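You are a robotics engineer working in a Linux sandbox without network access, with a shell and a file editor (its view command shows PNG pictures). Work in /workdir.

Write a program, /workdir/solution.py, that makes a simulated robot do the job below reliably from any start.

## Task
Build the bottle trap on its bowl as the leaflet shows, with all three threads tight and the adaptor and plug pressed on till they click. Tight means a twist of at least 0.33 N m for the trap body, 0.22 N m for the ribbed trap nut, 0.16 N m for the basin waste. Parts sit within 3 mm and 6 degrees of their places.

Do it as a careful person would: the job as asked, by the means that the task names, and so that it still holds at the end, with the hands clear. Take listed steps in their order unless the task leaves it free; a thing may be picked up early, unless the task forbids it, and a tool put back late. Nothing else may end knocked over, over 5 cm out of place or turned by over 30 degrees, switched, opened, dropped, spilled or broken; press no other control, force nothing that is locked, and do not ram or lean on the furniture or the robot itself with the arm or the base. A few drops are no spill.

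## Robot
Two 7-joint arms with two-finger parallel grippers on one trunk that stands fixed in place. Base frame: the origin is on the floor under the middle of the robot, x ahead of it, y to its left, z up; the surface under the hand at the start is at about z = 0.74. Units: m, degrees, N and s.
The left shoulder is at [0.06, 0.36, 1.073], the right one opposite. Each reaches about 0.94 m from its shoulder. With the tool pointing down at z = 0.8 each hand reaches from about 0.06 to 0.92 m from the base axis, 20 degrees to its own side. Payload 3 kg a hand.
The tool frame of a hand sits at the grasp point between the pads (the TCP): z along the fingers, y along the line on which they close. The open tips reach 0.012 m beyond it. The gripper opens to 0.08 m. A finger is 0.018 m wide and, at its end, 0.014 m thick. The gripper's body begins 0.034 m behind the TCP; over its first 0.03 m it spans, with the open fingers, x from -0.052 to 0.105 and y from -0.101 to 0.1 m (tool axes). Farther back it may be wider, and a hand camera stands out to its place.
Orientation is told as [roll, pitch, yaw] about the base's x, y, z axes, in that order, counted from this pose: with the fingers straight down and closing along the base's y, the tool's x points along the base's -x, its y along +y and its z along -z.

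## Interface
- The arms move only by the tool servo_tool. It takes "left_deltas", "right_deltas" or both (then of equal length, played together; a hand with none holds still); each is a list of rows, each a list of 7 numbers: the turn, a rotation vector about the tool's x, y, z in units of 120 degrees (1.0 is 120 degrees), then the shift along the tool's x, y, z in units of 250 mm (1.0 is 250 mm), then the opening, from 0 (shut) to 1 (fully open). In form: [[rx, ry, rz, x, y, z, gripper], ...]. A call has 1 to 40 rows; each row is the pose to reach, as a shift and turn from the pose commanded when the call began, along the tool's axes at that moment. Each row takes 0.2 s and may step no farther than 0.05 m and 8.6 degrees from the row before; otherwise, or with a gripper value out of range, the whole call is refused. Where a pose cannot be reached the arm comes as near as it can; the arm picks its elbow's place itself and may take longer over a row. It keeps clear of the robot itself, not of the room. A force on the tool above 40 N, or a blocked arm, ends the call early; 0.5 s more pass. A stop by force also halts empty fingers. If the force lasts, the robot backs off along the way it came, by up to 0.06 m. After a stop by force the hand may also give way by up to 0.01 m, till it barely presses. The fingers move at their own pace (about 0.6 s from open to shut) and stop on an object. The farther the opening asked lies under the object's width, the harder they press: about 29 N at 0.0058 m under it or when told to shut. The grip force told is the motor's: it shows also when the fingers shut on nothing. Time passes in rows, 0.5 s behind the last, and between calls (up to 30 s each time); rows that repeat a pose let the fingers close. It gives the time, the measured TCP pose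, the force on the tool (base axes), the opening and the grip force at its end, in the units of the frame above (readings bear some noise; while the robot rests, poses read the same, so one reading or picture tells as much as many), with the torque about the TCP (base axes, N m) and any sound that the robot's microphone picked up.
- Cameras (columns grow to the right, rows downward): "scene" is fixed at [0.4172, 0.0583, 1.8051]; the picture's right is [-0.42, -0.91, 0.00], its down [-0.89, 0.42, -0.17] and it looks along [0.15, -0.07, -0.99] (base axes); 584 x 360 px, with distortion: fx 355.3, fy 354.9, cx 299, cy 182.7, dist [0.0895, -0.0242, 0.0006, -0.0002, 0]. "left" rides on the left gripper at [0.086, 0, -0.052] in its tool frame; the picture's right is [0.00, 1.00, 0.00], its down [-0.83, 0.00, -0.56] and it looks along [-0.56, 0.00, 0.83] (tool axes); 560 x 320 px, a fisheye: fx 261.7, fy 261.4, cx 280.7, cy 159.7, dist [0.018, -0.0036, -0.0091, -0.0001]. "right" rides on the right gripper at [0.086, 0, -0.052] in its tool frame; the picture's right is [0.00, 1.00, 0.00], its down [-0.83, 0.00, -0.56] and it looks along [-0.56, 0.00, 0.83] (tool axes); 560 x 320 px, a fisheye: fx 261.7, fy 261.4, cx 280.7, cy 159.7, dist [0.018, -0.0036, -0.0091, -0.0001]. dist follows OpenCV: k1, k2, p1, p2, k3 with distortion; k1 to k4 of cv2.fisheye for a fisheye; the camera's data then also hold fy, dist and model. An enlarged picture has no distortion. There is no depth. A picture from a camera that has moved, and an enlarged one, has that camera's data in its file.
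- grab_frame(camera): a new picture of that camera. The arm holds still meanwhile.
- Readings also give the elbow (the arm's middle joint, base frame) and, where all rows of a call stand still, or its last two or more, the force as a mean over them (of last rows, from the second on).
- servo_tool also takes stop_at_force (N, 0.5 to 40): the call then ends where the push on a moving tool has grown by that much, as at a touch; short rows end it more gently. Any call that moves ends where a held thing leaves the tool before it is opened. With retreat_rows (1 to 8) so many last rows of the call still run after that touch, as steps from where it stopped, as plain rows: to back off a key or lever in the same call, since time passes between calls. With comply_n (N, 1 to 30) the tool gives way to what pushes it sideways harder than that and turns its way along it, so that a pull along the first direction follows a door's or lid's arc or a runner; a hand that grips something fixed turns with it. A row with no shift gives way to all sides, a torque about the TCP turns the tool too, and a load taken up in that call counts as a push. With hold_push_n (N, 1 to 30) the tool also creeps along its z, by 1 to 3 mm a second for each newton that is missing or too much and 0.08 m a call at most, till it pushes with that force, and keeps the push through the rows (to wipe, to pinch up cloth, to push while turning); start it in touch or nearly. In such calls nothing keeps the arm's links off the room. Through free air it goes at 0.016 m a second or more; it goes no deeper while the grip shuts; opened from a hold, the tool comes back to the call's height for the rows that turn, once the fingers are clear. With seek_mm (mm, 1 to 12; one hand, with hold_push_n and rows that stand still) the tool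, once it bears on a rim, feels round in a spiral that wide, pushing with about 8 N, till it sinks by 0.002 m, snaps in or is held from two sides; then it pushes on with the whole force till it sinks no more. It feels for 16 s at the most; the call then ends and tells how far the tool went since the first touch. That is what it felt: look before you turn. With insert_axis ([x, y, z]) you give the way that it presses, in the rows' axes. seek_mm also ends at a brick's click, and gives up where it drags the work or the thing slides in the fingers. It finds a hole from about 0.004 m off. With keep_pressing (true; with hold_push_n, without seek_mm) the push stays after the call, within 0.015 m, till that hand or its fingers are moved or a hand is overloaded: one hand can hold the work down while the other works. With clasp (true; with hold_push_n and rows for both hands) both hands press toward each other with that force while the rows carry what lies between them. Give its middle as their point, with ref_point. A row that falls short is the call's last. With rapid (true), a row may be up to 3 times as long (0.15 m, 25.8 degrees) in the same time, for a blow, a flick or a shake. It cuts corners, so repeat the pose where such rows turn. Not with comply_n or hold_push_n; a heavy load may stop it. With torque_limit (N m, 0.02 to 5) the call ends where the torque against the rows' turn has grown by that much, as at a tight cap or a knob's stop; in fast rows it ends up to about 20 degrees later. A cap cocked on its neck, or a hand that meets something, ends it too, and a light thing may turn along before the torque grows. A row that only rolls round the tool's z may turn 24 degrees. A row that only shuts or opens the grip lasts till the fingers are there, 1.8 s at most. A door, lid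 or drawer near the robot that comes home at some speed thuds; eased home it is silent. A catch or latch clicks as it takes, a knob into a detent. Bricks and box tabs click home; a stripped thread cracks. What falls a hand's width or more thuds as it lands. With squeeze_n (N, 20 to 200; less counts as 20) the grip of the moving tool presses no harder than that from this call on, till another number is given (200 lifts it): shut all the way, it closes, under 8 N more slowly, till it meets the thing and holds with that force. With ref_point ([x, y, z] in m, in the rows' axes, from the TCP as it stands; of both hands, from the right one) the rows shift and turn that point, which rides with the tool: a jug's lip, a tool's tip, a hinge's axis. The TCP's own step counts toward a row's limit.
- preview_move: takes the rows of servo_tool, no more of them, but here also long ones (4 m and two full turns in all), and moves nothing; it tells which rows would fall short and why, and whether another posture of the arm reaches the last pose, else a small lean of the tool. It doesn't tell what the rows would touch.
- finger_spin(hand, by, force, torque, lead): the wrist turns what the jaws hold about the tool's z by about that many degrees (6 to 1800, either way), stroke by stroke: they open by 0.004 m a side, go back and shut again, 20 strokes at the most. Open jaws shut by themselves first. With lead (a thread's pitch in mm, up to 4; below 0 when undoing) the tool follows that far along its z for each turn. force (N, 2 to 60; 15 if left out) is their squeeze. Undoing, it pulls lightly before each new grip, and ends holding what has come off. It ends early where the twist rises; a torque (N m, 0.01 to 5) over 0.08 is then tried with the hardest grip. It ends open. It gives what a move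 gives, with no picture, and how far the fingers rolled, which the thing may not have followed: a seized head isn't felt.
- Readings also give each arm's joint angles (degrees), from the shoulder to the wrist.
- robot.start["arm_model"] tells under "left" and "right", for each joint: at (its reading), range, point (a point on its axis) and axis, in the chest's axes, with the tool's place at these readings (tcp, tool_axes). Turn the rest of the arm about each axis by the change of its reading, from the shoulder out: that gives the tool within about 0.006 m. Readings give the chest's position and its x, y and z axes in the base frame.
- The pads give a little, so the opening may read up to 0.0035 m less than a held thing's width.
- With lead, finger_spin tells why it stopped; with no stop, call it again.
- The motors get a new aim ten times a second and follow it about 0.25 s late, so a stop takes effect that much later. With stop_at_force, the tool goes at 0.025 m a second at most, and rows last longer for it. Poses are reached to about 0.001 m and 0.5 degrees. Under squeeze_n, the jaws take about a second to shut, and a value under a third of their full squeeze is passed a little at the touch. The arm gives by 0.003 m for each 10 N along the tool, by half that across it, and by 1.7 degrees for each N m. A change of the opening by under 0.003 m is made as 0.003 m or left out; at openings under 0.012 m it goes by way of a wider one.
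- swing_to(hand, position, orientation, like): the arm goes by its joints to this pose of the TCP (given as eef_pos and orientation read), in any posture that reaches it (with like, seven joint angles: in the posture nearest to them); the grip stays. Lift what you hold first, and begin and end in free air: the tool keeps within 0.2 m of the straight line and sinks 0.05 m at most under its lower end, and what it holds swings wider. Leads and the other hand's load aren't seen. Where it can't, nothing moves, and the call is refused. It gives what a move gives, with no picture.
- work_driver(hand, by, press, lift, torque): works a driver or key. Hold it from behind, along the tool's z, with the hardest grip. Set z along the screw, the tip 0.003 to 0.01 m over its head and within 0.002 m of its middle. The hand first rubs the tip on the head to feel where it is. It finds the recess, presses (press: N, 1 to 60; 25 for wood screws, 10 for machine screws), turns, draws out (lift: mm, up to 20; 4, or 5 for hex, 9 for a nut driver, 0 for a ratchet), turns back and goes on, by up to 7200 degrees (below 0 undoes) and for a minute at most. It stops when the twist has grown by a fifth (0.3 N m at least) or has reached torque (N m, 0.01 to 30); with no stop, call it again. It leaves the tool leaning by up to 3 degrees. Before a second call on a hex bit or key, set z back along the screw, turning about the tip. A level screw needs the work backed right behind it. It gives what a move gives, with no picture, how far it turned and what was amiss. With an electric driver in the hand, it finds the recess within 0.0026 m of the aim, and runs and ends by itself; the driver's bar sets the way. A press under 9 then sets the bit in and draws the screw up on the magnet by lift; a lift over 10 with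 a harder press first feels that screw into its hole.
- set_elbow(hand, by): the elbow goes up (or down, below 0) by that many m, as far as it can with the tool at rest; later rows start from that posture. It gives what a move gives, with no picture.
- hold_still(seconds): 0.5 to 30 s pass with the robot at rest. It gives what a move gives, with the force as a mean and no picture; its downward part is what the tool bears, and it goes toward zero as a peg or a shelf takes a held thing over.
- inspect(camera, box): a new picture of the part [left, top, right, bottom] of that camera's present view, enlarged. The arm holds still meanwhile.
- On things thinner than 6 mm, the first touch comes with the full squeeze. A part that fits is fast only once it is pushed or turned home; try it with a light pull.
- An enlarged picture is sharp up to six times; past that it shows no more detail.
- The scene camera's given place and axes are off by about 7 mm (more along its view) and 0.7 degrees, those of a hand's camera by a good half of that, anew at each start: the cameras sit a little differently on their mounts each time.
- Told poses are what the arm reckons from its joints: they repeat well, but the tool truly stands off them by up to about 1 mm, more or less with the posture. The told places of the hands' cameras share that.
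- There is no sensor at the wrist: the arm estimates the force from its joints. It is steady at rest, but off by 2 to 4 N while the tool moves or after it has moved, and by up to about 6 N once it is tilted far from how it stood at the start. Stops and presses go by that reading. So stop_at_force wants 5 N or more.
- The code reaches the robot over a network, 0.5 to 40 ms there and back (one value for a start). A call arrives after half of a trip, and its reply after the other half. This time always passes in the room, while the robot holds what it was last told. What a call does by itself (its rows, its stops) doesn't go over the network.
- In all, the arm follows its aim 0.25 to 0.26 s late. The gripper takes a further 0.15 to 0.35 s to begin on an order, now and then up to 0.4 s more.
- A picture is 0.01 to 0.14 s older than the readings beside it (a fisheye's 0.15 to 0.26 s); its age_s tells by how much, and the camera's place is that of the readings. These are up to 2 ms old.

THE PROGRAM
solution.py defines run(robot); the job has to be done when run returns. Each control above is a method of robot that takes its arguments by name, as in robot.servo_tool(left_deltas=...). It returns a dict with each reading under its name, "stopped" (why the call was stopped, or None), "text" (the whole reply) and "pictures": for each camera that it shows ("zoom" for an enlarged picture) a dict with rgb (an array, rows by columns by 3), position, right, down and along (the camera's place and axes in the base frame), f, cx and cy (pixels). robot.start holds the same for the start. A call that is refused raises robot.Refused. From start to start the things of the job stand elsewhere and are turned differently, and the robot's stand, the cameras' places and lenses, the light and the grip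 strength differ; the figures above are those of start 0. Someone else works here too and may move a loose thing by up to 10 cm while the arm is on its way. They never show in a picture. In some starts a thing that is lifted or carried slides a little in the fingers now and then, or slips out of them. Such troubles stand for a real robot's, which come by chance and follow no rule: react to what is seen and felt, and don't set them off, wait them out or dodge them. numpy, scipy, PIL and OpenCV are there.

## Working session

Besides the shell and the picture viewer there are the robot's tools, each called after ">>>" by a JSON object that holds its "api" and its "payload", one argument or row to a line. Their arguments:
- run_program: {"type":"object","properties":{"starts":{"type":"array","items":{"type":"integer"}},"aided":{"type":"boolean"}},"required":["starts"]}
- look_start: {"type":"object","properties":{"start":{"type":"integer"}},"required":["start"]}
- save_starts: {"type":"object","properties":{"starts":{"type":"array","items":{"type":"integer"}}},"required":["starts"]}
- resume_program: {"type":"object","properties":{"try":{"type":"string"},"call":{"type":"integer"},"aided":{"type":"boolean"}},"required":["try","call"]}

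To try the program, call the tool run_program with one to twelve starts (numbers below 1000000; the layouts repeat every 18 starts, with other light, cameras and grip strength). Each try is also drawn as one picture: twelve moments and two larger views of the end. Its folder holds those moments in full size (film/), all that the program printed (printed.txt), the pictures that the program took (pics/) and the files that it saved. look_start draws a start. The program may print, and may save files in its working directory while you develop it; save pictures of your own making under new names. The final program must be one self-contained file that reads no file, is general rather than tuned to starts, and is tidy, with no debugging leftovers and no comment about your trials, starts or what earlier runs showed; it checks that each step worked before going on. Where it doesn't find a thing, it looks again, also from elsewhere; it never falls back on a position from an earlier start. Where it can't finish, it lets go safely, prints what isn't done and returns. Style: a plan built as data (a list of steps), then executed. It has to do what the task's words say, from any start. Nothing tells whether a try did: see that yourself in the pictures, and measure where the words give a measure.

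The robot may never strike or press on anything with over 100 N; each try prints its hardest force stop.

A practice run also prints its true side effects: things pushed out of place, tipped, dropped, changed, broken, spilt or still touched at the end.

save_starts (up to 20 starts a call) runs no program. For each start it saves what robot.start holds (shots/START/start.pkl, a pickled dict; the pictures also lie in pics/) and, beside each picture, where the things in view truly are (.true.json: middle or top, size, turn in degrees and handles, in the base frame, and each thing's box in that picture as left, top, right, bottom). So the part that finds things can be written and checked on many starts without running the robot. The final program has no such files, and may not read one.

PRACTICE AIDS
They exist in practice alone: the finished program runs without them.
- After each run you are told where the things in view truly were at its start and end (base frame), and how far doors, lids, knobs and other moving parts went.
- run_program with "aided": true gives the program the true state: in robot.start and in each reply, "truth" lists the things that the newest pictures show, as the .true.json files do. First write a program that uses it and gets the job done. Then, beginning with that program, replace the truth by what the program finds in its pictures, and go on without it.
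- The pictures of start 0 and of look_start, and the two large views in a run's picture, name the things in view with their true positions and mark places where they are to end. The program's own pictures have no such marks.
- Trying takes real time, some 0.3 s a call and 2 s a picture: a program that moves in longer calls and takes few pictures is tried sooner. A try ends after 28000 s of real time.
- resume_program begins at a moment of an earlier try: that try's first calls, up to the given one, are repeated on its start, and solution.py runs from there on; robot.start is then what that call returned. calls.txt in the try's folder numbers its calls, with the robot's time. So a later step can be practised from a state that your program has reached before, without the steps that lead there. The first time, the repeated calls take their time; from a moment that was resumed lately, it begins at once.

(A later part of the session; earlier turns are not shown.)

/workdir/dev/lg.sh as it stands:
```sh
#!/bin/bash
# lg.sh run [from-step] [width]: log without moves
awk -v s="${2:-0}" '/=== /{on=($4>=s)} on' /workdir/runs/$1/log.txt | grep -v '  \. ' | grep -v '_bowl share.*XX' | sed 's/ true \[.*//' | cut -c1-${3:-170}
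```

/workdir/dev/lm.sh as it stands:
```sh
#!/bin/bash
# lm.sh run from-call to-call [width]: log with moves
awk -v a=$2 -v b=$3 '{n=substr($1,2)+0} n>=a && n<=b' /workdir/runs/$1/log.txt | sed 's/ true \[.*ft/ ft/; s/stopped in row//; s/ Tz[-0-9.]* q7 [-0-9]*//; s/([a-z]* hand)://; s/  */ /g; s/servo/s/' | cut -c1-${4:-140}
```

```bash
cd /workdir && dev/lg.sh 036_start200 7 150 | head -22; dev/lg.sh 036_start214 2 150 | head -30;  dev/lg.sh 036_start204 11 150 | head -26; for r in 212 215; do n=$(grep -m1 'MISHAP' runs/036_start$r/log.txt | sed 's/^\[\([0-9]*\).*/\1/'); dev/lm.sh 036_start$r $((n-7)) $((n+14)) 200; done
```

```text
[153 424s] === 7 put the cone seal onto the inlet pipe (try 0) real 971s cpu 53s
[153 424s] choose cone seat   ('left', 0, -16.6, [-0.26, 0.97, 0.0])
[157 439s] ov051_cone share 0.90 moved [ 1.   0.  -0.8] err [-0.4 -0.2 -0.3] tilt 0/0
[165 454s] ov052_cone share 0.82 moved [1.8 1.2 0.6] err [ 0.8  0.7 -1.3] tilt 6/6
[165 454s] ov053_pipe share 0.82 moved [ 0.2 -0.5 -0. ] err [-0.4  0.2 -0.5] tilt 0/0
[171 463s] ov054_cone share 0.97 moved [-0.   1.  29.9] err [-0.5 -0.2 -0.6] tilt 14/14
[183 491s] ov055_cone share 0.97 moved [-0.6  1.  29.2] err [-0.6 -0.1 -1.3] tilt 13/12
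[183 491s] MISHAP the cone seal does not sit right
[183 491s] === 7 put the cone seal onto the inlet pipe (try 1) real 1119s cpu 59s
[185 496s] ov056_cone share 0.99 moved [-1.6  1.4 28.3] err [-1.5  0.3 -2.2] tilt 14/12
[195 514s] ov057_cone share 0.85 moved [-0.5 -0.1 -0.6] err [-0.8 -0.7 -0. ] tilt 1/0
[195 514s] done: err [-0.8 -0.7  0.6] tilt 0/0
[195 514s] === 8 put the slip ring onto the inlet pipe (try 0) real 1176s cpu 63s
[195 514s] choose slip seat   ('left', 0, 0, [-0.5, 0.87, 0.0])
[200 532s] ov058_slip share 0.92 moved [ 1.8  1.1 -0.2] err [-0.4 -0.4 -0.4] tilt 1/0
[206 544s] ov059_slip share 0.46 moved [ 1.7  0.8 -0.2] err [ 0.5  0.2 -2.4] tilt 3/8
[206 544s] ov060_slip share 0.41 moved [0.2 0.1 0.2] err [-0.9 -0.5 -1.9] tilt 0/8
[206 544s] ov061_pipe share 0.82 moved [-0.5 -0.2 -0. ] err [-0.7  0.4 -0.5] tilt 0/0
[212 554s] ov062_slip share 0.89 moved [ 0.8 -0.5 -1.3] err [ 0.1 -0.  -0.5] tilt 1/0
[212 554s] done: err [ 0.1 -0.   0.9] tilt 0/0
[212 554s] === 9 put the trap nut onto the inlet pipe (try 0) real 1247s cpu 66s
[212 554s] choose nut seat   ('right', 15, 0, [0.5, 0.87, 0.0])
[67 167s] === 2 put the bowl seal onto the bowl (try 0) real 315s cpu 34s
[67 167s] choose seal seat   ('left', 0, 24.5, [-0.5, 0.87, 0.0])
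[70 172s] ov032_seal share 0.91 moved [0.5 0.8 0.7] err [ 0.6  0.6 -0.1] tilt 1/0
[78 184s] ov033_seal share 0.92 moved [-0.8 -0.6 -3.1] err [-0.4 -0.   0.2] tilt 10/10
[86 199s] ov034_seal share 0.83 moved [ 2.3 -0.8  5.2] err [0.6 0.4 0.1] tilt 12/12
[86 199s] ov035_bowl share 0.74 moved [-0.4  0.4  0.1] err [ 0.2  0.6 -0.4] tilt 0/0
[88 202s] ov036_seal share 0.80 moved [-0.5  0.2 -0.3] err [ 1.   0.4 -0.5] tilt 0/1
[88 202s] ov037_bowl share 0.67 moved [-0.  -0.1  0.1] err [ 0.2  0.5 -0.4] tilt 0/0
[94 210s] ov038_seal share 0.77 moved [0.4 0.1 6.5] err [ 0.9  0.5 -0.3] tilt 12/13
[106 241s] ov039_seal share 0.76 moved [-0.1 -0.5  5.9] err [-0.4 -0.8 -1.9] tilt 15/15
[106 241s] MISHAP the bowl seal does not sit right
[106 241s] === 2 put the bowl seal onto the bowl (try 1) real 475s cpu 41s
[108 243s] ov040_seal share 0.76 moved [-0.1 -0.4  6. ] err [-0.4 -0.7 -1.8] tilt 15/15
[118 263s] ov041_seal share 0.79 moved [ 0.6 -0.6  6.6] err [-0.8  0.  -1.2] tilt 16/16
[118 263s] MISHAP the bowl seal does not sit right
[118 263s] === 2 put the bowl seal onto the bowl (try 2) real 515s cpu 44s
[120 266s] ov042_seal share 0.80 moved [ 0.4 -0.3  6.4] err [-1.   0.3 -1.4] tilt 16/16
[130 295s] ov043_seal share 0.82 moved [-2.2 -0.8 -0.3] err [-0.8 -0.1 -1.1] tilt 3/0
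[130 295s] done: err [-0.8 -0.1 -0.8] tilt 0/0
[130 295s] === 3 put the dip tube onto the bowl (try 0) real 564s cpu 47s
[130 295s] choose dip seat   ('right', 0, 0, [0.0, 1.0, 0.0])
[133 301s] ov044_dip share 0.90 moved [-0.6 -0.6 -1.1] err [-0.6 -0.2 -1.4] tilt 1/0
[139 312s] ov045_dip share 0.72 moved [-0.3 -0.7 -0.7] err [ 0.1 -0.3 -0.9] tilt 0/1
[139 312s] ov046_dip share 0.70 moved [-0.3 -0.5 -0.4] err [-0.  -0.2 -0.6] tilt 0/1
[139 312s] ov047_bowl share 0.60 moved [-3. -1.  0.] err [-2.6 -0.5 -0.5] tilt 0/0
[145 324s] ov048_dip share 0.90 moved [ 0.9  0.4 -0.9] err [-1.3 -0.2 -1.2] tilt 1/0
[145 324s] done: err [-1.3 -0.2 -0.2] tilt 0/0
[145 324s] === 4 put the trap body onto the dip tube (try 0) real 628s cpu 50s
[145 324s] choose body seat   ('right', -45, 0, [0.87, 0.5, 0.0])
[148 330s] ov049_body share 0.77 moved [0.5 0.2 0.1] err [-0.7  0.6 -1.4] tilt 92/92
[308 912s] === 11 put the adaptor onto the inlet pipe (try 0) real 1905s cpu 161s
[308 912s] choose adaptor seat   ('left', 0, 0, [0.97, -0.26, 0.0])
[310 917s] ov079_adaptor share 0.69 moved [ 0.3  0.3 -0.1] err [ 0.2 -0.6 -0.5] tilt 1/0
[314 926s] MISHAP the fingers missed the adaptor
[314 926s] === 11 put the adaptor onto the inlet pipe (try 1) real 1920s cpu 163s
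[319 944s] hunt adaptor x1 0.69 0s err [ 0.5 -0.7 -1.5] tilt 1/0
[319 944s] choose adaptor seat   ('right', 0, 0, [-0.87, 0.5, 0.0])
[321 948s] ov080_adaptor share 0.76 moved [0.3 0.8 0.1] err [ 0.8  0.2 -0.4] tilt 0/0
[326 959s] MISHAP the adaptor slipped out of the fingers
[326 959s] === 11 put the adaptor onto the inlet pipe (try 2) real 1957s cpu 165s
[330 972s] hunt adaptor x1 0.72 0s err [-0.3 -0.8 -1.1] tilt 0/0
[330 972s] choose adaptor seat   ('right', 0, 0, [-0.26, 0.97, 0.0])
[333 980s] ov081_adaptor share 0.80 moved [-0.2  0.3 -0.2] err [-0.4 -0.7 -0.7] tilt 0/0
[339 995s] ov082_adaptor share 0.62 moved [ 0.5 -0.5  0. ] err [-0.2  0.2 -0.5] tilt 1/0
[339 995s] ov083_adaptor share 0.61 moved [ 0.2 -0.4  0.1] err [-0.3  0.3 -0.4] tilt 1/0
[339 995s] ov084_pipe share 0.67 moved [ 1.9 -0.3 -2.7] err [ 1.   0.2 -3.1] tilt 0/0
[345 1009s] ov085_adaptor share 0.76 moved [-1.2 -0.3 -0.5] err [-0.4 -0.1  0.1] tilt 1/0
[345 1009s] done: err [-0.4 -0.1  0.5] tilt 0/0
[345 1009s] === 12 press the adaptor on till it clicks (try 0) real 2031s cpu 169s
[349 1023s] ov086_adaptor share 0.65 moved [ 0.7 -0.1 -0.9] err [ 0.1 -0.4 -0.4] tilt 1/0
[356 1037s] ov087_adaptor share 0.72 moved [  0.4  -0.3 -10.7] err [ 0.4 -0.7 -1. ] tilt 0/0
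[356 1037s] done: err [ 0.4 -0.7 -0.5] tilt 0/0
[356 1037s] === 13 put the basin waste onto the adaptor (try 0) real 2086s cpu 171s
[356 1037s] choose waste seat   ('left', 0, 0, [-0.5, 0.87, 0.0])
[359 1044s] ov088_waste share 0.81 moved [1.  1.1 0.2] err [ 0.1 -0.2 -0.3] tilt 0/0
[365 1058s] ov089_waste share 0.69 moved [-0.3 -0.1  0.9] err [ 0.2 -0.   0.4] tilt 0/0
[166 454s] . l s2 [ 467.1 -232.2 839.5] [ 0. -0.2 15.1] w66.3 g0 F[ 1.2 0.9 -0.3] 
[167 454s] ov053_cone share 0.93 moved [ 1.6 -1.1 -1.7] err [ 0. -0. -1.2] tilt 0/0 ft [0.761, 0.766]
[168 457s] . l s2 [ 467.1 -232.2 839.5] [ 0. -0.2 15.1] w14.5 g0 F[ 1.1 0.8 -0.5] 
[169 458s] . l s2 [ 468.5 -234.2 815.1] [ 0. -0.2 15.1] w14.5 g0 F[-1. 1.4 -0.1] 
[170 462s] . l s19 [ 469.2 -234.5 776.3] [ 0. -0.2 15.1] w14.5 g0 F[0.6 2. 1.9] 18 TOUCH
[171 462s] . l s1 [ 469.1 -234.5 776.3] [ 0. -0.2 15.1] w14.2 g0 F[0.1 2.4 3.7] 
[172 464s] . l s3 [ 469.1 -235.9 778.1] [-0.4 -0.1 14.8] w4.6 g21 F[ 2.5 -0.9 3.9] 
[173 466s] . l s3 [ 468.5 -233.4 804. ] [ 0. 0.1 15.2] w0.0 g26 F[-0.1 0.6 0.8] 3 the held thing left the tool; the commanded pose is now the measured one
[173 466s] MISHAP the cone seal slipped out of the fingers
[173 466s] === 7 put the cone seal onto the inlet pipe (try 1) real 1012s cpu 53s
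[174 473s] . l s33 [ 359.5 560.3 1150.7] [-0.1 -0.1 29.8] w0.0 g27 F[-1.4 1. -0.5] 
[175 476s] . r s16 [ 417.9 -221.7 997.2] [ 0.1 0.6 -24.8] w46.9 g0 F[ 2.4 -1.8 1.3] 
[177 481s] . r s17 [ 439.7 -296.3 996.8] [-0.2 0. 55.3] w46.9 g0 F[-0.3 -0.9 0.3] 
[178 481s] hunt cone x1 0.55 0s err [-0.1 0.1 0. ] tilt 9/25 ft [0.748, 0.776] [np.float64(0.0), np.float64(0.0)]
[179 484s] . r s9 [ 477.9 -256.7 843. ] [-0.1 0.1 43.9] w46.9 g0 F[-0.5 -2.6 -0.7] 
[180 484s] ov054_cone share 0.99 moved [-1.2 1.2 -0.6] err [-0.7 1. -0.8] tilt 26/25 ft [0.748, 0.776]
[180 484s] choose cone seat ('left', 0, -16.6, [0.87, -0.5, 0.0])
[181 490s] . r s18 [ 359.7 -560. 1149.5] [ 0. 0.1 -30. ] w46.9 g0 F[ 0.8 -0.4 0.2] 
[182 497s] . l s33 [ 467.7 -247.8 844.3] [ 0. 0.3 -119.1] w0.0 g27 F[-0.1 0.9 -0.9] 
[183 499s] . l s2 [ 467.7 -247.7 844.4] [ 0. 0.2 -119. ] w65.7 g0 F[ 0.1 1. -0.8] 
[184 499s] ov055_cone share 0.97 moved [-0.1 -1. -0.3] err [-0.7 -0.1 -1.1] tilt 26/25 ft [0.748, 0.776]
[185 501s] . l s2 [ 467.7 -247.7 844.4] [ 0. 0.2 -119. ] w13.9 g0 F[ 0. 1.1 -0.8] 
[186 502s] . l s2 [ 468.3 -248.3 819.4] [ 0. 0.3 -119. ] w13.9 g0 F[1.1 0.9 1. ] 
[187 506s] . l s19 [ 468.1 -249.1 776.2] [ 0. 0.2 -119. ] w13.9 g0 F[-0.4 1.2 0.8] 19 TOUCH
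[149 407s] . l s2 [439.5 -98.5 839.4] [ -0.2 0.3 -89.9] w66.2 g0 F[ 0.5 -0.3 -0.1] 
[150 407s] ov049_cone share 0.85 moved [-0.6 -0.4 -0.2] err [-0.2 0.4 0.3] tilt 1/0 ft [0.761, 0.766]
[151 409s] . l s2 [439.5 -98.5 839.4] [ -0.2 0.3 -89.9] w14.1 g0 F[ 0.4 -0.3 -0.1] 
[152 410s] . l s2 [ 439.1 -100.4 814.7] [ 0.1 -0.1 -89.9] w14.1 g0 F[-0.1 0.7 -0.4] 
[153 414s] . l s19 [439.9 -99.9 775.9] [ 0.1 -0.1 -89.9] w14.1 g0 F[ 1. -0.2 0.4] 18 TOUCH
[154 415s] . l s1 [ 440. -100. 775.9] [ 0.1 -0.1 -89.9] w14.1 g0 F[0.7 0.2 2.9] 
[155 416s] . l s3 [439.7 -99.8 775.9] [ 0. -0.1 -89.9] w7.9 g0 F[-1.1 -0.4 0.1] stops so far: 1, the hardest at 40 N | 1 the force on the tool passed its limit at 40 N (the readings are from after the
[156 417s] . l s4 [ 439.9 -100.3 806.6] [ 0. -0.1 -89.9] w0.0 g0 F[-0.8 -0.2 -1.7] stops so far: 1, the hardest at 40 N
[156 417s] MISHAP the cone seal slipped out of the fingers
[156 417s] === 7 put the cone seal onto the inlet pipe (try 1) real 933s cpu 51s
[157 423s] . l s28 [ 361. 559.2 1151.1] [ 0.1 0.2 29.9] w0.0 g0 F[-0.3 0.2 -1.3] stops so far: 1, the hardest at 40 N
[158 428s] . r s20 [364.7 -94.9 996.3] [ 0. 0.1 -4.6] w55.2 g0 F[-1.7 -0.6 -1.9] stops so far: 1, the hardest at 40 N
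[160 432s] . r s18 [ 409.7 -156.5 996.8] [-0.1 -0.1 75.5] w55.2 g0 F[-1.3 0.1 -3. ] stops so far: 1, the hardest at 40 N
[161 432s] hunt cone x1 0.89 0s err [ 0.5 0.7 -0.6] tilt 1/0 ft [0.761, 0.766] [np.float64(0.0)]
[161 432s] choose cone seat ('left', 0, 16.6, [0.0, 1.0, 0.0])
[162 441s] . r s32 [ 360.2 -560.2 1150.4] [ 0. 0.1 -29.9] w55.2 g0 F[ 0.6 -0.6 -1.5] stops so far: 1, the hardest at 40 N
[163 447s] . l s27 [424.7 -82.5 839.3] [-0.2 -0.2 0.2] w0.0 g0 F[ 0.5 0.7 -0.6] stops so far: 1, the hardest at 40 N
[164 449s] . l s2 [424.8 -82.3 839.3] [-0.2 -0.2 0.2] w65.8 g0 F[ 0.5 0.5 -0.4] stops so far: 1, the hardest at 40 N
[165 449s] ov050_cone share 0.82 moved [-0.6 -0.6 -0.6] err [-0.1 0. -0.1] tilt 0/0 ft [0.761, 0.766]
[166 451s] . l s2 [424.8 -82.3 839.3] [-0.2 -0.2 0.2] w13.9 g0 F[ 0.5 0.6 -0.4] stops so far: 1, the hardest at 40 N
[167 452s] . l s2 [423.1 -82.5 815.1] [ 0.2 0.1 -0.3] w13.9 g0 F[-0.4 0.1 -0.5] stops so far: 1, the hardest at 40 N
[168 456s] . l s19 [423.4 -82.8 775.9] [ 0.2 0.1 -0.3] w13.9 g0 F[0.6 0.5 0.1] stops so far: 1, the hardest at 40 N | 18 TOUCH
[169 457s] . l s1 [423.5 -83. 775.9] [ 0.1 0. -0.3] w13.9 g0 F[0.1 0.9 2.2] stops so far: 1, the hardest at 40 N
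[170 459s] . l s3 [423.6 -82.9 775.9] [ 0. 0. -0.3] w4.4 g22 F[-0.8 1. 2.7] stops so far: 1, the hardest at 40 N
```

```bash
cd /workdir; ls; wc -l src/*; cat build.sh; cat dev/cfg.json; cat src/a_geometry.py src/b_parts.py
```

```text
__pycache__
base0.py
base1.py
build.sh
dev
last.sh
m1.py
mont.py
pics
runs
shots
solution.py
src
start0
view
  231 src/a_geometry.py
   58 src/b_parts.py
  260 src/c_vision.py
  217 src/d_arms.py
  154 src/e_bench.py
  574 src/f_job.py
  190 src/g_plan.py
 1684 total
#!/bin/bash
# build.sh [dev]: concatenates src/*.py (+ dev/tail.py) into solution.py
cd /workdir; python3 - "$@" <<'P'
import glob,sys
fs=sorted(glob.glob('src/[a-z]_*.py'))+(['dev/'+a+'.py' for a in sys.argv[1:]])
open('solution.py','w').write('\n\n\n'.join(open(f).read().strip('\n') for f in fs)+'\n')
P
python3 -m py_compile solution.py && wc -l solution.py; python3 -m pyflakes solution.py 2>/dev/null | head
{"mishaps": 12, "keep": 1, "resume": {}}
from collections import Counter
from contextlib import suppress
from copy import copy, deepcopy
from dataclasses import dataclass, replace
from functools import lru_cache

import cv2
import numpy as np
from scipy.optimize import least_squares
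from scipy.spatial.transform import Rotation

# ---------------------------------------------------------------- poses (4 x 4, metres)

MM = 0.001
UP, LEVEL = np.array([0.0, 0.0, 1.0]), np.array([1.0, 1.0, 0.0])


def shift(*offset):
    pose = np.eye(4)
    pose[:3, 3] = offset
    return pose


def turn(axis, degrees):
    pose = np.eye(4)
    pose[:3, :3] = Rotation.from_euler(axis, degrees, degrees=True).as_matrix()
    return pose


DOWN = turn("y", 180)


def twist(six):
    """The pose made of a shift and a rotation vector."""
    pose = shift(*six[:3])
    pose[:3, :3] = Rotation.from_rotvec(six[3:]).as_matrix()
    return pose


def untwist(pose):
    return np.r_[pose[:3, 3], Rotation.from_matrix(pose[:3, :3]).as_rotvec()]


def inverse(pose):
    return np.linalg.inv(pose)


def apply(pose, points):
    return points @ pose[:3, :3].T + pose[:3, 3]


def moved_to(pose, position):
    pose = pose.copy()
    pose[:3, 3] = position
    return pose


def raised(pose, height):
    return shift(0, 0, height) @ pose


def aligned(pose, target):
    """The pose moved onto the target's axis and foot with the least turn."""
    swing = Rotation.align_vectors([target[:3, 2]], [pose[:3, 2]])[0].as_rotvec()
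    return moved_to(twist([0, 0, 0, *swing]) @ pose, target[:3, 3])


def upright(pose, point):
    """The pose set straight up about a point of its own."""
    straight = aligned(pose, np.eye(4))
    return moved_to(straight, apply(pose, point) - apply(straight, point))


def about(point, motion):
    """The motion carried out about a point instead of the origin."""
    return shift(*point) @ motion @ shift(*-point)


def apart(first, second):
    """The distance and the degrees between two poses."""
    change = untwist(inverse(first) @ second)
    return length(change[:3]), np.degrees(length(change[3:]))


def near(first, second, distance, degrees):
    return all(np.less(apart(first, second), (distance, degrees)))


def between(first, second, share):
    return first @ twist(share * untwist(inverse(first) @ second))


def length(vectors):
    return np.linalg.norm(vectors, axis=-1)


def unit(vectors):
    return vectors / np.maximum(length(vectors), 1e-12)[..., None]


def tilt(pose):
    """Degrees between a pose's z axis and the vertical."""
    return np.degrees(np.arccos(np.clip(pose[2, 2], -1, 1)))


def lattice(*axes):
    return np.stack(np.meshgrid(*axes, indexing="ij"), -1).reshape(-1, len(axes))


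def span(start, end, step):
    """Evenly spread values or points from start to end, no farther apart than step."""
    return np.linspace(start, end, 1 + int(np.ceil(np.linalg.norm(np.subtract(end, start)) / step)))


# ---------------------------------------------------------------- shapes (given in mm)

class Lathe:
    """A solid of revolution, from the corners (radius, height) of its cross-section."""
    GRAIN = 0.1 * MM

    def __init__(self, *section, place=np.eye(4)):
        self.section, self.place = np.array(section) * MM, place
        self.sides = list(zip(self.section, np.roll(self.section, -1, 0)))
        cut = np.zeros((1000, 400), np.uint8)
        cv2.fillPoly(cut, [np.int32(np.round(self.section / self.GRAIN)) + (0, 20)], 1)
        self.core = cv2.erode(cut, np.ones((5, 5))) > 0
        rings = np.vstack([span(a, b, 3 * MM) for a, b in self.sides])
        self.skin = apply(place, np.vstack([self.circle(r, z)[0] for r, z in rings]))
        self.rims = [self.circle(r, z) for r, z in self.section if r > 0]

    @staticmethod
    def circle(radius, height):
        count = 1 + int(2 * np.pi * radius / (2.5 * MM))
        angle = 2 * np.pi * np.arange(count) / count
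        cos, sin = np.cos(angle), np.sin(angle)
        return np.c_[radius * cos, radius * sin, np.full(count, height)], np.c_[-sin, cos, 0 * cos]

    def contains(self, points):
        x, y, z = (apply(inverse(self.place), points) / self.GRAIN).T
        return self.core[np.clip(z + 20.5, 0, 999).astype(int), np.minimum(np.hypot(x, y) + 0.5, 399).astype(int)].T

    def lines(self, eye):
        """Points and directions of the rims and of the outline as seen from eye."""
        x, y, z = apply(inverse(self.place), eye)
        lines = list(self.rims)
        for (r0, z0), (r1, z1) in self.sides:
            if z1 - z0 > 3 * MM:
                cosine = (r0 + (z - z0) * (r1 - r0) / (z1 - z0)) / max(np.hypot(x, y), MM)
                for angle in np.arctan2(y, x) + np.arccos([cosine] if abs(cosine) < 1 else []) * [[1], [-1]]:
                    for cos, sin in zip(np.cos(angle), np.sin(angle)):
                        lines.append(segment([r0 * cos, r0 * sin, z0], [r1 * cos, r1 * sin, z1], 2 * MM))
        points, directions = map(np.vstack, zip(*lines))
        return apply(self.place, points), directions @ self.place[:3, :3].T


class Box:
    """A block between two corners."""

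    def __init__(self, low, high, place=np.eye(4), grain=3):
        self.low, self.high, self.place = np.array(low) * MM, np.array(high) * MM, place
        corners = lattice(*zip(self.low, self.high))
        step = max(3 * MM, length(self.high - self.low) / 60)
        edges = [segment(a, b, step) for a in corners for b in corners if (b > a).sum() == (b != a).sum() == 1]
        self.edges = [np.vstack(part) for part in zip(*edges)]
        points = lattice(*(span(a, b, grain * MM) for a, b in zip(self.low, self.high)))
        self.skin = apply(place, points[((points == self.low) | (points == self.high)).any(1)])

    def contains(self, points):
        points = apply(inverse(self.place), points)
        return ((points > self.low + 0.2 * MM) & (points < self.high - 0.2 * MM)).all(-1)

    def lines(self, eye):
        return apply(self.place, self.edges[0]), self.edges[1] @ self.place[:3, :3].T


def segment(start, end, step):
    points = span(start, end, step)
    return (points[1:] + points[:-1]) / 2, unit(np.diff(points, axis=0))


class Shape:
    """A rigid thing made of solids. Its origin is the middle of its foot."""
    RAY = np.cumsum(np.geomspace(0.4, 4.5, 64)) * MM

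    def __init__(self, *solids):
        self.solids = solids
        self.skin = np.vstack([solid.skin for solid in solids])
        self.height = solids[0].skin[:, 2].max()
        self.middle = UP * self.height / 2
        self.radius = length(self.skin - self.middle).max()
        self.round = len(solids) == 1
        self.sketches = {}

    def resting(self, leaning):
        """Poses on a level surface through the origin: each stable one, and with leaning also slanted ones."""
        radii, heights = self.solids[0].section.T

        def stance(slant):
            return np.max(radii * np.sin(np.radians(slant)) - (heights - self.middle[2]) * np.cos(np.radians(slant)))

        slants = [0, 180] + [a for a in range(1, 180) if stance(a - 1) > stance(a) <= stance(a + 1)] + leaning
        poses = []
        for slant in slants:
            rolls = [0] if self.round or slant in (0, 180) else [-80, 80]
            for bearing in range(0, 360, 360 if self.round and slant in (0, 180) else 15):
                poses += [shift(0, 0, stance(slant)) @ turn("z", bearing) @ turn("y", slant) @ turn("z", roll)
                          @ shift(*-self.middle) for roll in rolls]
        return poses

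    def hides(self, points, eye):
        """Which points this shape covers from eye."""
        rays = unit(eye - points)
        begin = np.maximum(((self.middle - points) * rays).sum(1) - self.radius, 0)
        probes = points[:, None] + rays[:, None] * (begin[:, None] + self.RAY)[..., None]
        return np.any([solid.contains(probes).any(1) for solid in self.solids], axis=0)

    def edges(self, eye):
        points, directions = map(np.vstack, zip(*(solid.lines(eye) for solid in self.solids)))
        seen = ~self.hides(points, eye)
        return points[seen], directions[seen]

    def sketch(self, eye):
        """A thinned set of edges, shared between similar views."""
        x, y, z = eye - self.middle
        bearing = np.degrees(np.arctan2(y, x))
        key = (0 if self.round else 10 * round(bearing / 10), 4 * round(np.degrees(np.arctan2(np.hypot(x, y), z)) / 4),
               2 ** (round(2 * np.log2(length(eye - self.middle))) / 2))
        if key not in self.sketches:
            edges = self.edges(self.middle + (turn("z", key[0]) @ turn("y", key[1]))[:3, 2] * key[2])
            self.sketches[key] = [part[::1 + len(part) // 130] for part in edges]
        return [apply(turn("z", bearing if self.round else 0), part) for part in self.sketches[key]]
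# ---------------------------------------------------------------- the kit

TABLE = 0.74
WHITE = (-0.45, -0.4, 0.04), (2, 0.06, 0.5)
GREY = (-1.4, -0.4, 0.06), (0.25, 0.06, 0.5)
BLACK = (-3, -0.4, -0.1), (-0.4, 0.15, 0.6)
CHROME = (-0.9, -0.4, 0.05), (2, 0.06, 0.6)
BLUE = (-1.5, -1.5, 0.35), (1, -0.15, 2)
RED = (-1.5, 0.25, -0.4), (1, 2, 0.4)


@dataclass(frozen=True)
class Part:
    """tint bounds its lightness, redness and blueness against the board. top and foot are the bands
    (radius, height in mm) that the jaws take from either end; a ring is pinched at the radius wall.
    A part with no foot band is the same either way up."""
    title: str
    tint: tuple
    shape: Shape
    top: tuple = None
    foot: tuple = None
    wall: float = None


PARTS = {
    "bowl": Part("bowl", WHITE, Shape(Lathe((21.5, 12), (27, 12.5), (27, 39.4), (24, 39.4), (24, 51), (21.5, 51)))),
    "cone": Part("cone seal", BLUE, Shape(Lathe((17.4, 0), (19, 0), (20, 5.1), (16.5, 5.1), (16.5, 0.9))), wall=16.6),
    "slip": Part("slip ring", RED, Shape(Lathe((17.1, 0), (19.9, 0), (19.9, 3.7), (17, 3.7), (16.1, 1.3))),
                 top=(20, 3.5), wall=16.6),
    "adaptor": Part("adaptor", BLACK, Shape(Lathe(
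        (16.3, 0), (21, 0), (21, 21.5), (24.4, 21.5), (24.4, 35.1), (20, 35.1), (20, 21.7), (12.9, 21.7), (12.9, 18.1),
        (16.3, 18.1))), top=(24.4, 28), foot=(21, 6)),
    "seal": Part("bowl seal", BLACK, Shape(Lathe((24.3, 0.2), (28, 0.2), (28, 2.5), (24.3, 2.5))), wall=24.5),
    "pipe": Part("inlet pipe", WHITE, Shape(Lathe((13.9, 0), (16.1, 0), (16.1, 87.1), (13.9, 87.1))), top=(16, 73)),
    "body": Part("trap body", WHITE, Shape(
        Lathe((25.5, 0), (28.4, 0), (28.4, 14.1), (27.6, 14.1), (27.6, 52), (20, 60), (20, 75.9), (17.3, 75.9),
              (17.3, 59.2), (25.5, 51)),
        Lathe((14, 22), (16.6, 22), (16.6, 42), (19.3, 42), (19.3, 56), (15.7, 56), (15.7, 44.3), (14, 44.3),
              place=shift(0, 0, 0.035) @ turn("y", 90))), top=(20, 70), foot=(28.4, 5)),
    "dip": Part("dip tube", GREY, Shape(Lathe(
        (10.6, 0), (13, 0), (13, 32), (23.5, 32), (23.5, 33.8), (16, 33.8), (16, 47.5), (12.5, 47.5), (12.5, 34.4),
        (10.6, 34.4))), top=(16, 45.5), foot=(13, 8)),
    "waste": Part("basin waste", CHROME, Shape(Lathe(
        (17.6, 0), (20.2, 0), (20.2, 45.7), (29.1, 45.7), (29.1, 47.1), (19, 47.1), (17.6, 44.1))),
        top=(29.1, 45), foot=(20.2, 8)),
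    "nut": Part("trap nut", WHITE, Shape(Lathe(
        (20.9, 0), (24.5, 0), (24.5, 18.7), (16.2, 18.7), (16.2, 17), (20.9, 17))), top=(24.4, 15), foot=(24.4, 4)),
    "plug": Part("plug", CHROME, Shape(Lathe(
        (0, 0), (6.3, 0), (6.3, 23.8), (26, 23.8), (26, 30.9), (23.5, 33.5), (0, 33.5))), top=(26, 32), foot=(6.3, 8)),
}

# The board's origin is the foot of its bowl. Each ring is laid out on a peg.
BOARD = Shape(Box((-183, -430, -12), (113, 430, 0)), Box((-183, 423, 0), (113, 430, 9)),
              Box((-183, -430, 0), (113, -423, 9)), Box((-50, 325, 0), (-10, 365, 27)))
PEGS = [Lathe((0, 0), (base, 0), (base, 9), (boss, 9), (boss, 12.4), (0, 12.4), place=shift(x * MM, y * MM, 0))
        for x, y, base, boss in ((-110, 250, 25.8, 22.4), (-110, -150, 17.8, 15), (60, 150, 17.8, 15))]
SOCKET = Lathe((27, 0), (36, 0), (36, 10), (27, 10))
LEAFLET = Box((-8, -218, 0), (8, 218, 315), place=turn("y", 30))
```

```bash
cd /workdir; cat src/d_arms.py src/e_bench.py
```

```text
# ---------------------------------------------------------------- the arms

LENS = np.array([0.086, 0, -0.052])
WIDEST = 0.08
HAND = np.vstack([Box(low, high, grain=8).skin for low, high in (
    ((-23, -101, -112), (23, 101, -34)), ((-54, -18, -84), (-23, 18, -46)), ((74, -18, -88), (113, 18, -48)),
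    ((23, -18, -104), (85, 18, -72)), ((-40, -100, -160), (40, 100, -112)), ((-50, -50, -260), (50, 50, -112)))])


class Mishap(Exception):
    """Something did not go as meant; the step may try again."""


class Drop(Mishap):
    def __init__(self, name, pose):
        super().__init__(f"the {PARTS[name].title} slipped out of the fingers")
        self.name, self.pose = name, pose


@lru_cache(maxsize=None)
def fingers(millimetres):
    """The fingers at that opening, in the tool's frame."""
    half = millimetres / 2
    return Shape(*(Box((-width, half, low), (width, half + thick, high), place=turn("z", side))
                   for side in (0, 180)
                   for width, thick, low, high in ((6, 12, 9, 12), (9, 15, -3, 9), (10, 20, -15, -3), (11, 26, -34, -15))))


def gripper(opening):
    return np.vstack([HAND, fingers(round(opening / MM)).skin])


class Linkage:
    """An arm's joints, to tell beforehand which poses it reaches and how easily."""
    SEEDS = np.radians([[0, 20, 0, 120, roll, 50, spin] for roll in (-100, 0, 100) for spin in (-150, -45, 60)])

    def __init__(self, model, chest):
        self.rest, (self.low, self.high) = np.radians(model["at"]), np.radians(model["range"]).T
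        self.points, self.axes = apply(chest, np.array(model["point"])), unit(np.array(model["axis"])) @ chest[:3, :3].T
        self.tool = np.eye(4)
        self.tool[:3] = chest[:3] @ np.r_[np.c_[np.transpose(model["tool_axes"]), model["tcp"]], [[0, 0, 0, 1]]]

    def forward(self, joints):
        """For each posture the tool's pose, and each joint's place and axis."""
        turned, moved = np.tile(np.eye(3), (len(joints), 1, 1)), np.zeros((len(joints), 3))
        places, axes = [], []
        for point, axis, angles in zip(self.points, self.axes, (joints - self.rest).T):
            places.append(moved + turned @ point)
            axes.append(turned @ axis)
            turned = turned @ Rotation.from_rotvec(angles[:, None] * axis).as_matrix()
            moved = places[-1] - turned @ point
        poses = np.tile(np.eye(4), (len(joints), 1, 1))
        poses[:, :3, :3], poses[:, :3, 3] = turned, moved
        return poses @ self.tool, np.stack(places, 1), np.stack(axes, 1)

    def solve(self, goals):
        """For each goal a posture with the elbow up, and its strain: infinite where there is none."""
        joints, goals = np.tile(self.SEEDS, (len(goals), 1)), np.repeat(goals, len(self.SEEDS), 0)
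        for left in range(36, 0, -1):
            poses, places, axes = self.forward(joints)
            miss = np.c_[goals[:, :3, 3] - poses[:, :3, 3],
                         0.3 * Rotation.from_matrix(goals[:, :3, :3] @ poses[:, :3, :3].transpose(0, 2, 1)).as_rotvec()]
            slopes = np.concatenate([np.cross(axes, poses[:, None, :3, 3] - places), 0.3 * axes], 2)
            wish = 0.5 * (np.maximum(self.low + 0.3 - joints, 0) - np.maximum(joints - self.high + 0.3, 0))
            wish[:, 2] -= 0.3 * joints[:, 2]
            wish *= left > 5
            rest = (miss - (wish[:, None] @ slopes)[:, 0])[..., None]
            step = wish + (slopes @ np.linalg.solve(slopes.transpose(0, 2, 1) @ slopes + 2e-4 * np.eye(6), rest))[..., 0]
            joints = np.clip(joints + step / np.maximum(1, np.abs(step).max(1, keepdims=True) / 0.4), self.low, self.high)
        room = np.degrees(np.minimum(joints - self.low, self.high - joints))
        stretch = length(places[:, 5] - places[:, 1])
        strain = (np.maximum(0, 40 - np.delete(room, 3, 1)).sum(1) / 20 + np.maximum(0, stretch - 0.64) / 0.04
                  + np.maximum(0, 0.45 - joints[:, 5]) * 5 + 0.3 * np.abs(joints[:, 4]) + np.abs(joints[:, 2]))
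        strain[(length(miss) > MM) | (room.min(1) < 12) | (stretch > 0.712)] = np.inf
        best = strain.reshape(-1, len(self.SEEDS)).argmin(1) + np.arange(0, len(goals), len(self.SEEDS))
        return joints[best], strain[best]


@dataclass
class Load:
    """A part in the fingers: its pose in the tool's frame, the opening that it leaves, and where it was taken."""
    name: str
    pose: np.ndarray
    width: float
    taken: np.ndarray

    @property
    def pinched(self):
        return self.width < 0.01

    @property
    def opening(self):
        """The opening that lets it go."""
        return 0.012 if self.pinched else self.width + 0.016


class Arm:
    """One arm's controls. pose is the measured pose of its tool, aim the commanded one."""

    def __init__(self, robot, side):
        self.robot, self.side, self.sign = robot, side, 1 if side == "left" else -1
        chest = shift(*robot.start["chest position"])
        chest[:3, :3] = np.transpose(robot.start["chest axes"])
        self.linkage = Linkage(robot.start["arm_model"][side], chest)
        self.camera, self.load, self.engaged = Camera(np.zeros(6)), None, False
        self.home = shift(0.36, 0.56 * self.sign, 1.15) @ turn("z", 30 * self.sign) @ DOWN
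        self.read(robot.start)
        self.aim, self.opening = self.pose, min(self.width, WIDEST)

    def read(self, reply):
        self.pose = shift(*reply[f"{self.side}_eef_pos"]) @ turn("xyz", reply[f"{self.side}_orientation"]) @ DOWN
        self.joints, self.width = np.radians(reply[f"{self.side}_joint angles"]), reply[f"{self.side}_width"]
        self.twist = np.dot(reply[f"{self.side}_torque"], self.pose[:3, 2])

    def call(self, control, **arguments):
        try:
            reply = getattr(self.robot, control)(**arguments)
        except self.robot.Refused as refusal:
            raise Mishap(f"{control} was refused: {refusal}") from None
        if f"{self.side}_eef_pos" in reply:
            self.read(reply)
        return reply

    def check_load(self, reply):
        if self.load and ("left the tool" in reply["text"] or self.width < 0.5 * self.load.width):
            load, self.load = self.load, None
            raise Drop(load.name, self.pose @ load.pose)

    def follow(self, poses, **options):
        """Play these poses as rows; gives the last reply."""
        for first in range(0, len(poses), 40):
            start, batch = self.aim, poses[first:first + 40]
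            changes = [untwist(inverse(start) @ pose) for pose in batch]
            rows = [[*np.degrees(change[3:]) / 120, *change[:3] / 0.25, self.opening / WIDEST] for change in changes]
            reply = self.call("servo_tool", **{f"{self.side}_deltas": np.array(rows).tolist()}, **options)
            self.aim = batch[-1]
            if "on the row's line" in reply["text"]:
                way = unit(batch[-1][:3, 3] - start[:3, 3])
                self.aim = moved_to(self.aim, start[:3, 3] + way * np.dot(self.pose[:3, 3] - start[:3, 3], way))
            elif reply["stopped"] or "out of reach" in reply["text"]:
                self.aim = self.pose
            self.check_load(reply)
            if self.aim is not batch[-1]:
                break
        return reply

    def rows_to(self, goal, step, start=None):
        start = self.aim if start is None else start
        distance, degrees = apart(start, goal)
        count = max(1, int(np.ceil(max(distance / step, degrees / 7))))
        return [between(start, goal, (k + 1) / count) for k in range(count)]

    def glide(self, poses):
        """Go through free air along these rows; tells whether the tool got there."""
        reply = self.follow(poses + poses[-1:])
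        if reply["stopped"] and "reach" not in reply["stopped"]:
            raise Mishap(f"the {self.side} arm was stopped: {reply['stopped']}")
        if not near(self.pose, self.aim, MM, 0.7):
            self.aim = self.pose
        return near(self.pose, poses[-1], 5 * MM, 3)

    def move(self, goal, step=0.03):
        if not self.glide(self.rows_to(goal, step)):
            raise Mishap(f"the {self.side} arm fell short")

    def swing(self, goal, joints):
        orientation = Rotation.from_matrix((goal @ DOWN)[:3, :3]).as_euler("xyz", degrees=True)
        reply = self.call("swing_to", hand=self.side, position=goal[:3, 3].tolist(), orientation=orientation.tolist(),
                          like=np.degrees(joints).tolist())
        self.aim = goal if near(self.pose, goal, MM, 0.7) else self.pose
        self.check_load(reply)

    def feel(self, goal, force=6, step=3 * MM):
        """Go straight toward the goal, slower at the end, till the tool meets that force; gives the reply."""
        last = between(goal, self.aim, min(1, 0.01 / max(apart(goal, self.aim)[0], MM)))
        return self.follow(self.rows_to(last, step) + self.rows_to(goal, min(step, 1.5 * MM), last), stop_at_force=force)

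    def rise(self, height):
        self.move(raised(self.aim, height), 0.015)

    def set_jaws(self, opening, squeeze=200):
        if abs(opening - self.opening) > MM:
            self.opening, self.load = min(opening, WIDEST), None
            self.follow([self.aim] * (2 if opening else 3), squeeze_n=squeeze)

    def spin(self, **arguments):
        reply = self.call("finger_spin", hand=self.side, **arguments)
        self.aim, self.opening = self.pose, min(self.width, WIDEST)
        wound, eased = self.linkage.forward(self.joints * [[1] * 7, [1] * 6 + [0.85]])[0]
        self.move(self.aim @ inverse(wound) @ eased)
        return reply

    def mean_twist(self):
        """The torque about the fingers' line, from the last reading and a new one."""
        last = self.twist
        self.call("hold_still", seconds=0.5)
        return (last + self.twist) / 2

    def viewpoint(self, point, distance, yaw, lean, slant):
        """The pose, leaning outward, that has the point that far from the camera and slant degrees off the fingers."""
        x, y, _ = point - self.linkage.points[1]
        return (shift(*point) @ turn("z", np.degrees(np.arctan2(y, x))) @ turn("y", -lean) @ turn("z", yaw) @ DOWN
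                @ shift(*(-LENS - distance * turn("y", -slant)[:3, 2])))

    def look(self, point, radius):
        """An enlarged picture of what lies within that radius of the point."""
        x, y, z = apply(inverse(self.pose @ shift(*LENS) @ turn("y", -34.3)), point)
        lens = self.robot.start["pictures"][self.side]
        size = np.array(lens["rgb"].shape[1::-1])
        centre = unit(np.array([y, -x])) * np.arctan2(np.hypot(x, y), z) * lens["f"] + (lens["cx"], lens["cy"])
        half = np.clip(lens["f"] * np.arctan(radius / length(np.array([x, y, z]))), 47, size[1] / 2 - 1)
        centre = np.clip(centre, half, size - half)
        box = np.r_[centre - half, centre + half].astype(int).tolist()
        return Picture(self.call("inspect", camera=self.side, box=box)["pictures"]["zoom"], self.camera)

    def look_wide(self):
        return Picture(self.call("grab_frame", camera=self.side)["pictures"][self.side], self.camera)
# ---------------------------------------------------------------- the bench

class Relief:
    """The heights of all that stands on the table. What is clear of it can go straight up and down."""
    CELL, CORNER, SIZE = 2 * MM, (0.1, -0.9), (600, 900)

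    def __init__(self, points, floor):
        self.heights, self.grown = np.full(self.SIZE, floor, np.float32), {}
        np.maximum.at(self.heights, self.cells(points), np.float32(points[:, 2]))

    def cells(self, points):
        return tuple(np.clip((points[..., k] - self.CORNER[k]) / self.CELL, 0, self.SIZE[k] - 1).astype(int) for k in (0, 1))

    def height(self, points, margin):
        """The greatest height within that margin of each point."""
        size = 2 * round(margin / self.CELL) + 1
        if size not in self.grown:
            self.grown[size] = cv2.dilate(self.heights, cv2.getStructuringElement(cv2.MORPH_ELLIPSE, (size, size)))
        return self.grown[size][self.cells(points)]

    def clearance(self, poses, points, margin):
        """For each pose, how far these points of the tool could still sink."""
        clouds = (apply(pose, points) for pose in poses)
        return np.array([(cloud[:, 2] - self.height(cloud, margin)).min() for cloud in clouds])


class Bench:
    """Where all things stand. poses has the parts that are found and in no hand, and hints the places where
    the others were last known. stack names the parts that are mounted, clicked those that have snapped home."""

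    def __init__(self):
        self.board = self.leaflet = None
        self.poses, self.hints, self.stack, self.clicked = {}, {}, {"bowl"}, set()

    def note(self, name, pose, straight=4):
        """Take down a loose part's pose. One within so many degrees of straight is set level on what is under it."""
        shape = PARTS[name].shape
        if min(tilt(pose), 180 - tilt(pose)) < straight:
            x, y, z = apply(pose, shape.middle)
            ground = self.ground(np.array([x, y, z])) + shape.height / 2
            middle = shift(x, y, ground if abs(ground - z) < 6 * MM else z) @ (DOWN if tilt(pose) > 90 else np.eye(4))
            pose = aligned(pose, middle @ shift(*-shape.middle))
        self.poses[name] = pose

    def ground(self, point):
        """The height of the peg, the board or the table under a point."""
        local = apply(inverse(self.board), point)[:2]
        if any(length(local - peg.place[:2, 3]) < 0.012 for peg in PEGS):
            return self.board[2, 3] + 9 * MM
        return self.board[2, 3] if BOARD.solids[0].contains(np.r_[local, -MM]) else TABLE

    def mount(self, name, height):
        """Take down a part as mounted: upright and, if it is about there, with its foot at that height (mm)."""
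        self.poses[name] = upright(self.poses[name], PARTS[name].shape.middle)
        if abs(height - self.height(name)) < 4:
            self.poses[name] = raised(self.poses[name], (height - self.height(name)) * MM)
        self.stack.add(name)

    def lose(self, name, pose):
        self.poses.pop(name, None)
        self.stack.discard(name)
        self.hints[name] = moved_to(self.board, [*pose[:2, 3], self.board[2, 3]])

    def loose(self):
        return [name for name in self.poses if name not in self.stack]

    def middle(self, name):
        return apply(self.poses[name], PARTS[name].shape.middle)

    def skin(self, name):
        return apply(self.poses[name], PARTS[name].shape.skin)

    def top(self, names):
        return max([self.skin(name)[:, 2].max() for name in names], default=TABLE + 0.04)

    def height(self, name):
        """How high a part's foot is above the bowl's, in mm."""
        return (self.poses[name] - self.board)[2, 3] / MM

    def seat(self, onto, height):
        """The level pose over a mounted part, that many mm above the bowl's foot."""
        return moved_to(self.board, [*self.poses[onto][:2, 3], self.board[2, 3] + height * MM])

    def on_trap(self, pose, reach=0.02):
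        return pose is not None and length((pose - self.board)[:2, 3]) < reach

    def on_peg(self, name):
        return tilt(self.poses[name]) < 4 and self.ground(self.middle(name)) > self.board[2, 3]

    def covers(self, name, point):
        """The other parts that may hide some of what is at this point."""
        return [(PARTS[other].shape, pose) for other, pose in self.poses.items()
                if other != name and length((self.middle(other) - point)[:2]) < 0.12]

    def wood(self):
        return apply(self.board, lattice(span(-0.17, 0.1, 0.015), span(-0.41, 0.41, 0.015), [0]))

    def taken(self, point):
        """Whether the leaflet or a known part is at this point."""
        x, y, _ = apply(inverse(self.leaflet), point)
        return (x > 0 and abs(y) < 0.21) or any(length(self.middle(name) - point) < 0.025 for name in self.poses)

    def relief(self, without=(), floor=TABLE, more=()):
        points = [self.skin(name) for name in self.poses if name not in without] + [np.zeros((1, 3)), *more]
        if self.board is not None:
            points += [apply(self.board, thing.skin) for thing in (BOARD, SOCKET, *PEGS)] + [apply(self.leaflet, LEAFLET.skin)]
        return Relief(np.vstack(points), floor)

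    def free_spot(self, side):
        """A level pose on a bare stretch of the board, well off the bowl, handy for both arms and more so on that side."""
        spots = lattice(span(-0.135, 0.03, 0.015), span(-0.36, 0.36, 0.015), [0])
        spots = apply(self.board, spots[length(spots) > 0.16])
        relief = self.relief()
        crowding = sum(weight * (relief.height(spots, margin) > self.board[2, 3] + height) for margin, height, weight in (
            (0.036, MM, 1), (0.05, MM, 0.3), (0.064, 0.015, 0.2), (0.09, 0.03, 0.1), (0.12, 0.03, 0.1)))
        return shift(*spots[np.argmin(crowding + length(spots - [0.45, 0.1 * side, TABLE]))])


@dataclass
class Grip:
    """A way to take a part: at a band (radius, height in mm), closing along the direction across, with the
    fingers leaning off the part's axis. A pinch takes a ring's wall, that many mm off its middle."""
    band: tuple
    across: np.ndarray
    lean: float = 0
    pinch: float = 0

    @property
    def opening(self):
        return (14 if self.pinch else 2 * self.band[0] + 16) * MM

    def on(self, pose):
        """The tool's pose for a part at this pose."""
        axis, frame = pose[:3, 2], pose.copy()
        ahead = unit(np.cross(self.across, axis))
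        frame[:3, :2] = np.c_[ahead, np.cross(axis, ahead)]
        frame = frame @ shift(0, self.pinch * MM, self.band[1] * MM)
        if self.pinch:
            frame = aligned(frame, shift(*frame[:3, 3]))
        return frame @ turn("y", self.lean) @ DOWN @ shift(0, 0, -4 * MM)

    def held(self):
        """The pose of a part that is held so, in the tool's frame."""
        return inverse(replace(self, across=np.eye(3)[1]).on(np.eye(4)))

    def suits(self, pose):
        """Whether it comes from above, closes across a lying part, and pinches a slanted ring at its high side."""
        slope, slant = self.across @ pose[:3, 2], length(pose[:2, 2])
        if self.pinch:
            return pose[2, 2] > 0.5 and np.sign(self.pinch) * slope < 1e-6 - 0.95 * slant
        return (slant < 0.6 or abs(slope) < 0.14) and tilt(self.on(pose)) > 110

    def awkwardness(self, pose):
        return (((self.lean + 90) % 180 - 90) ** 2 + (180 - tilt(self.on(pose))) ** 2) / 500
```

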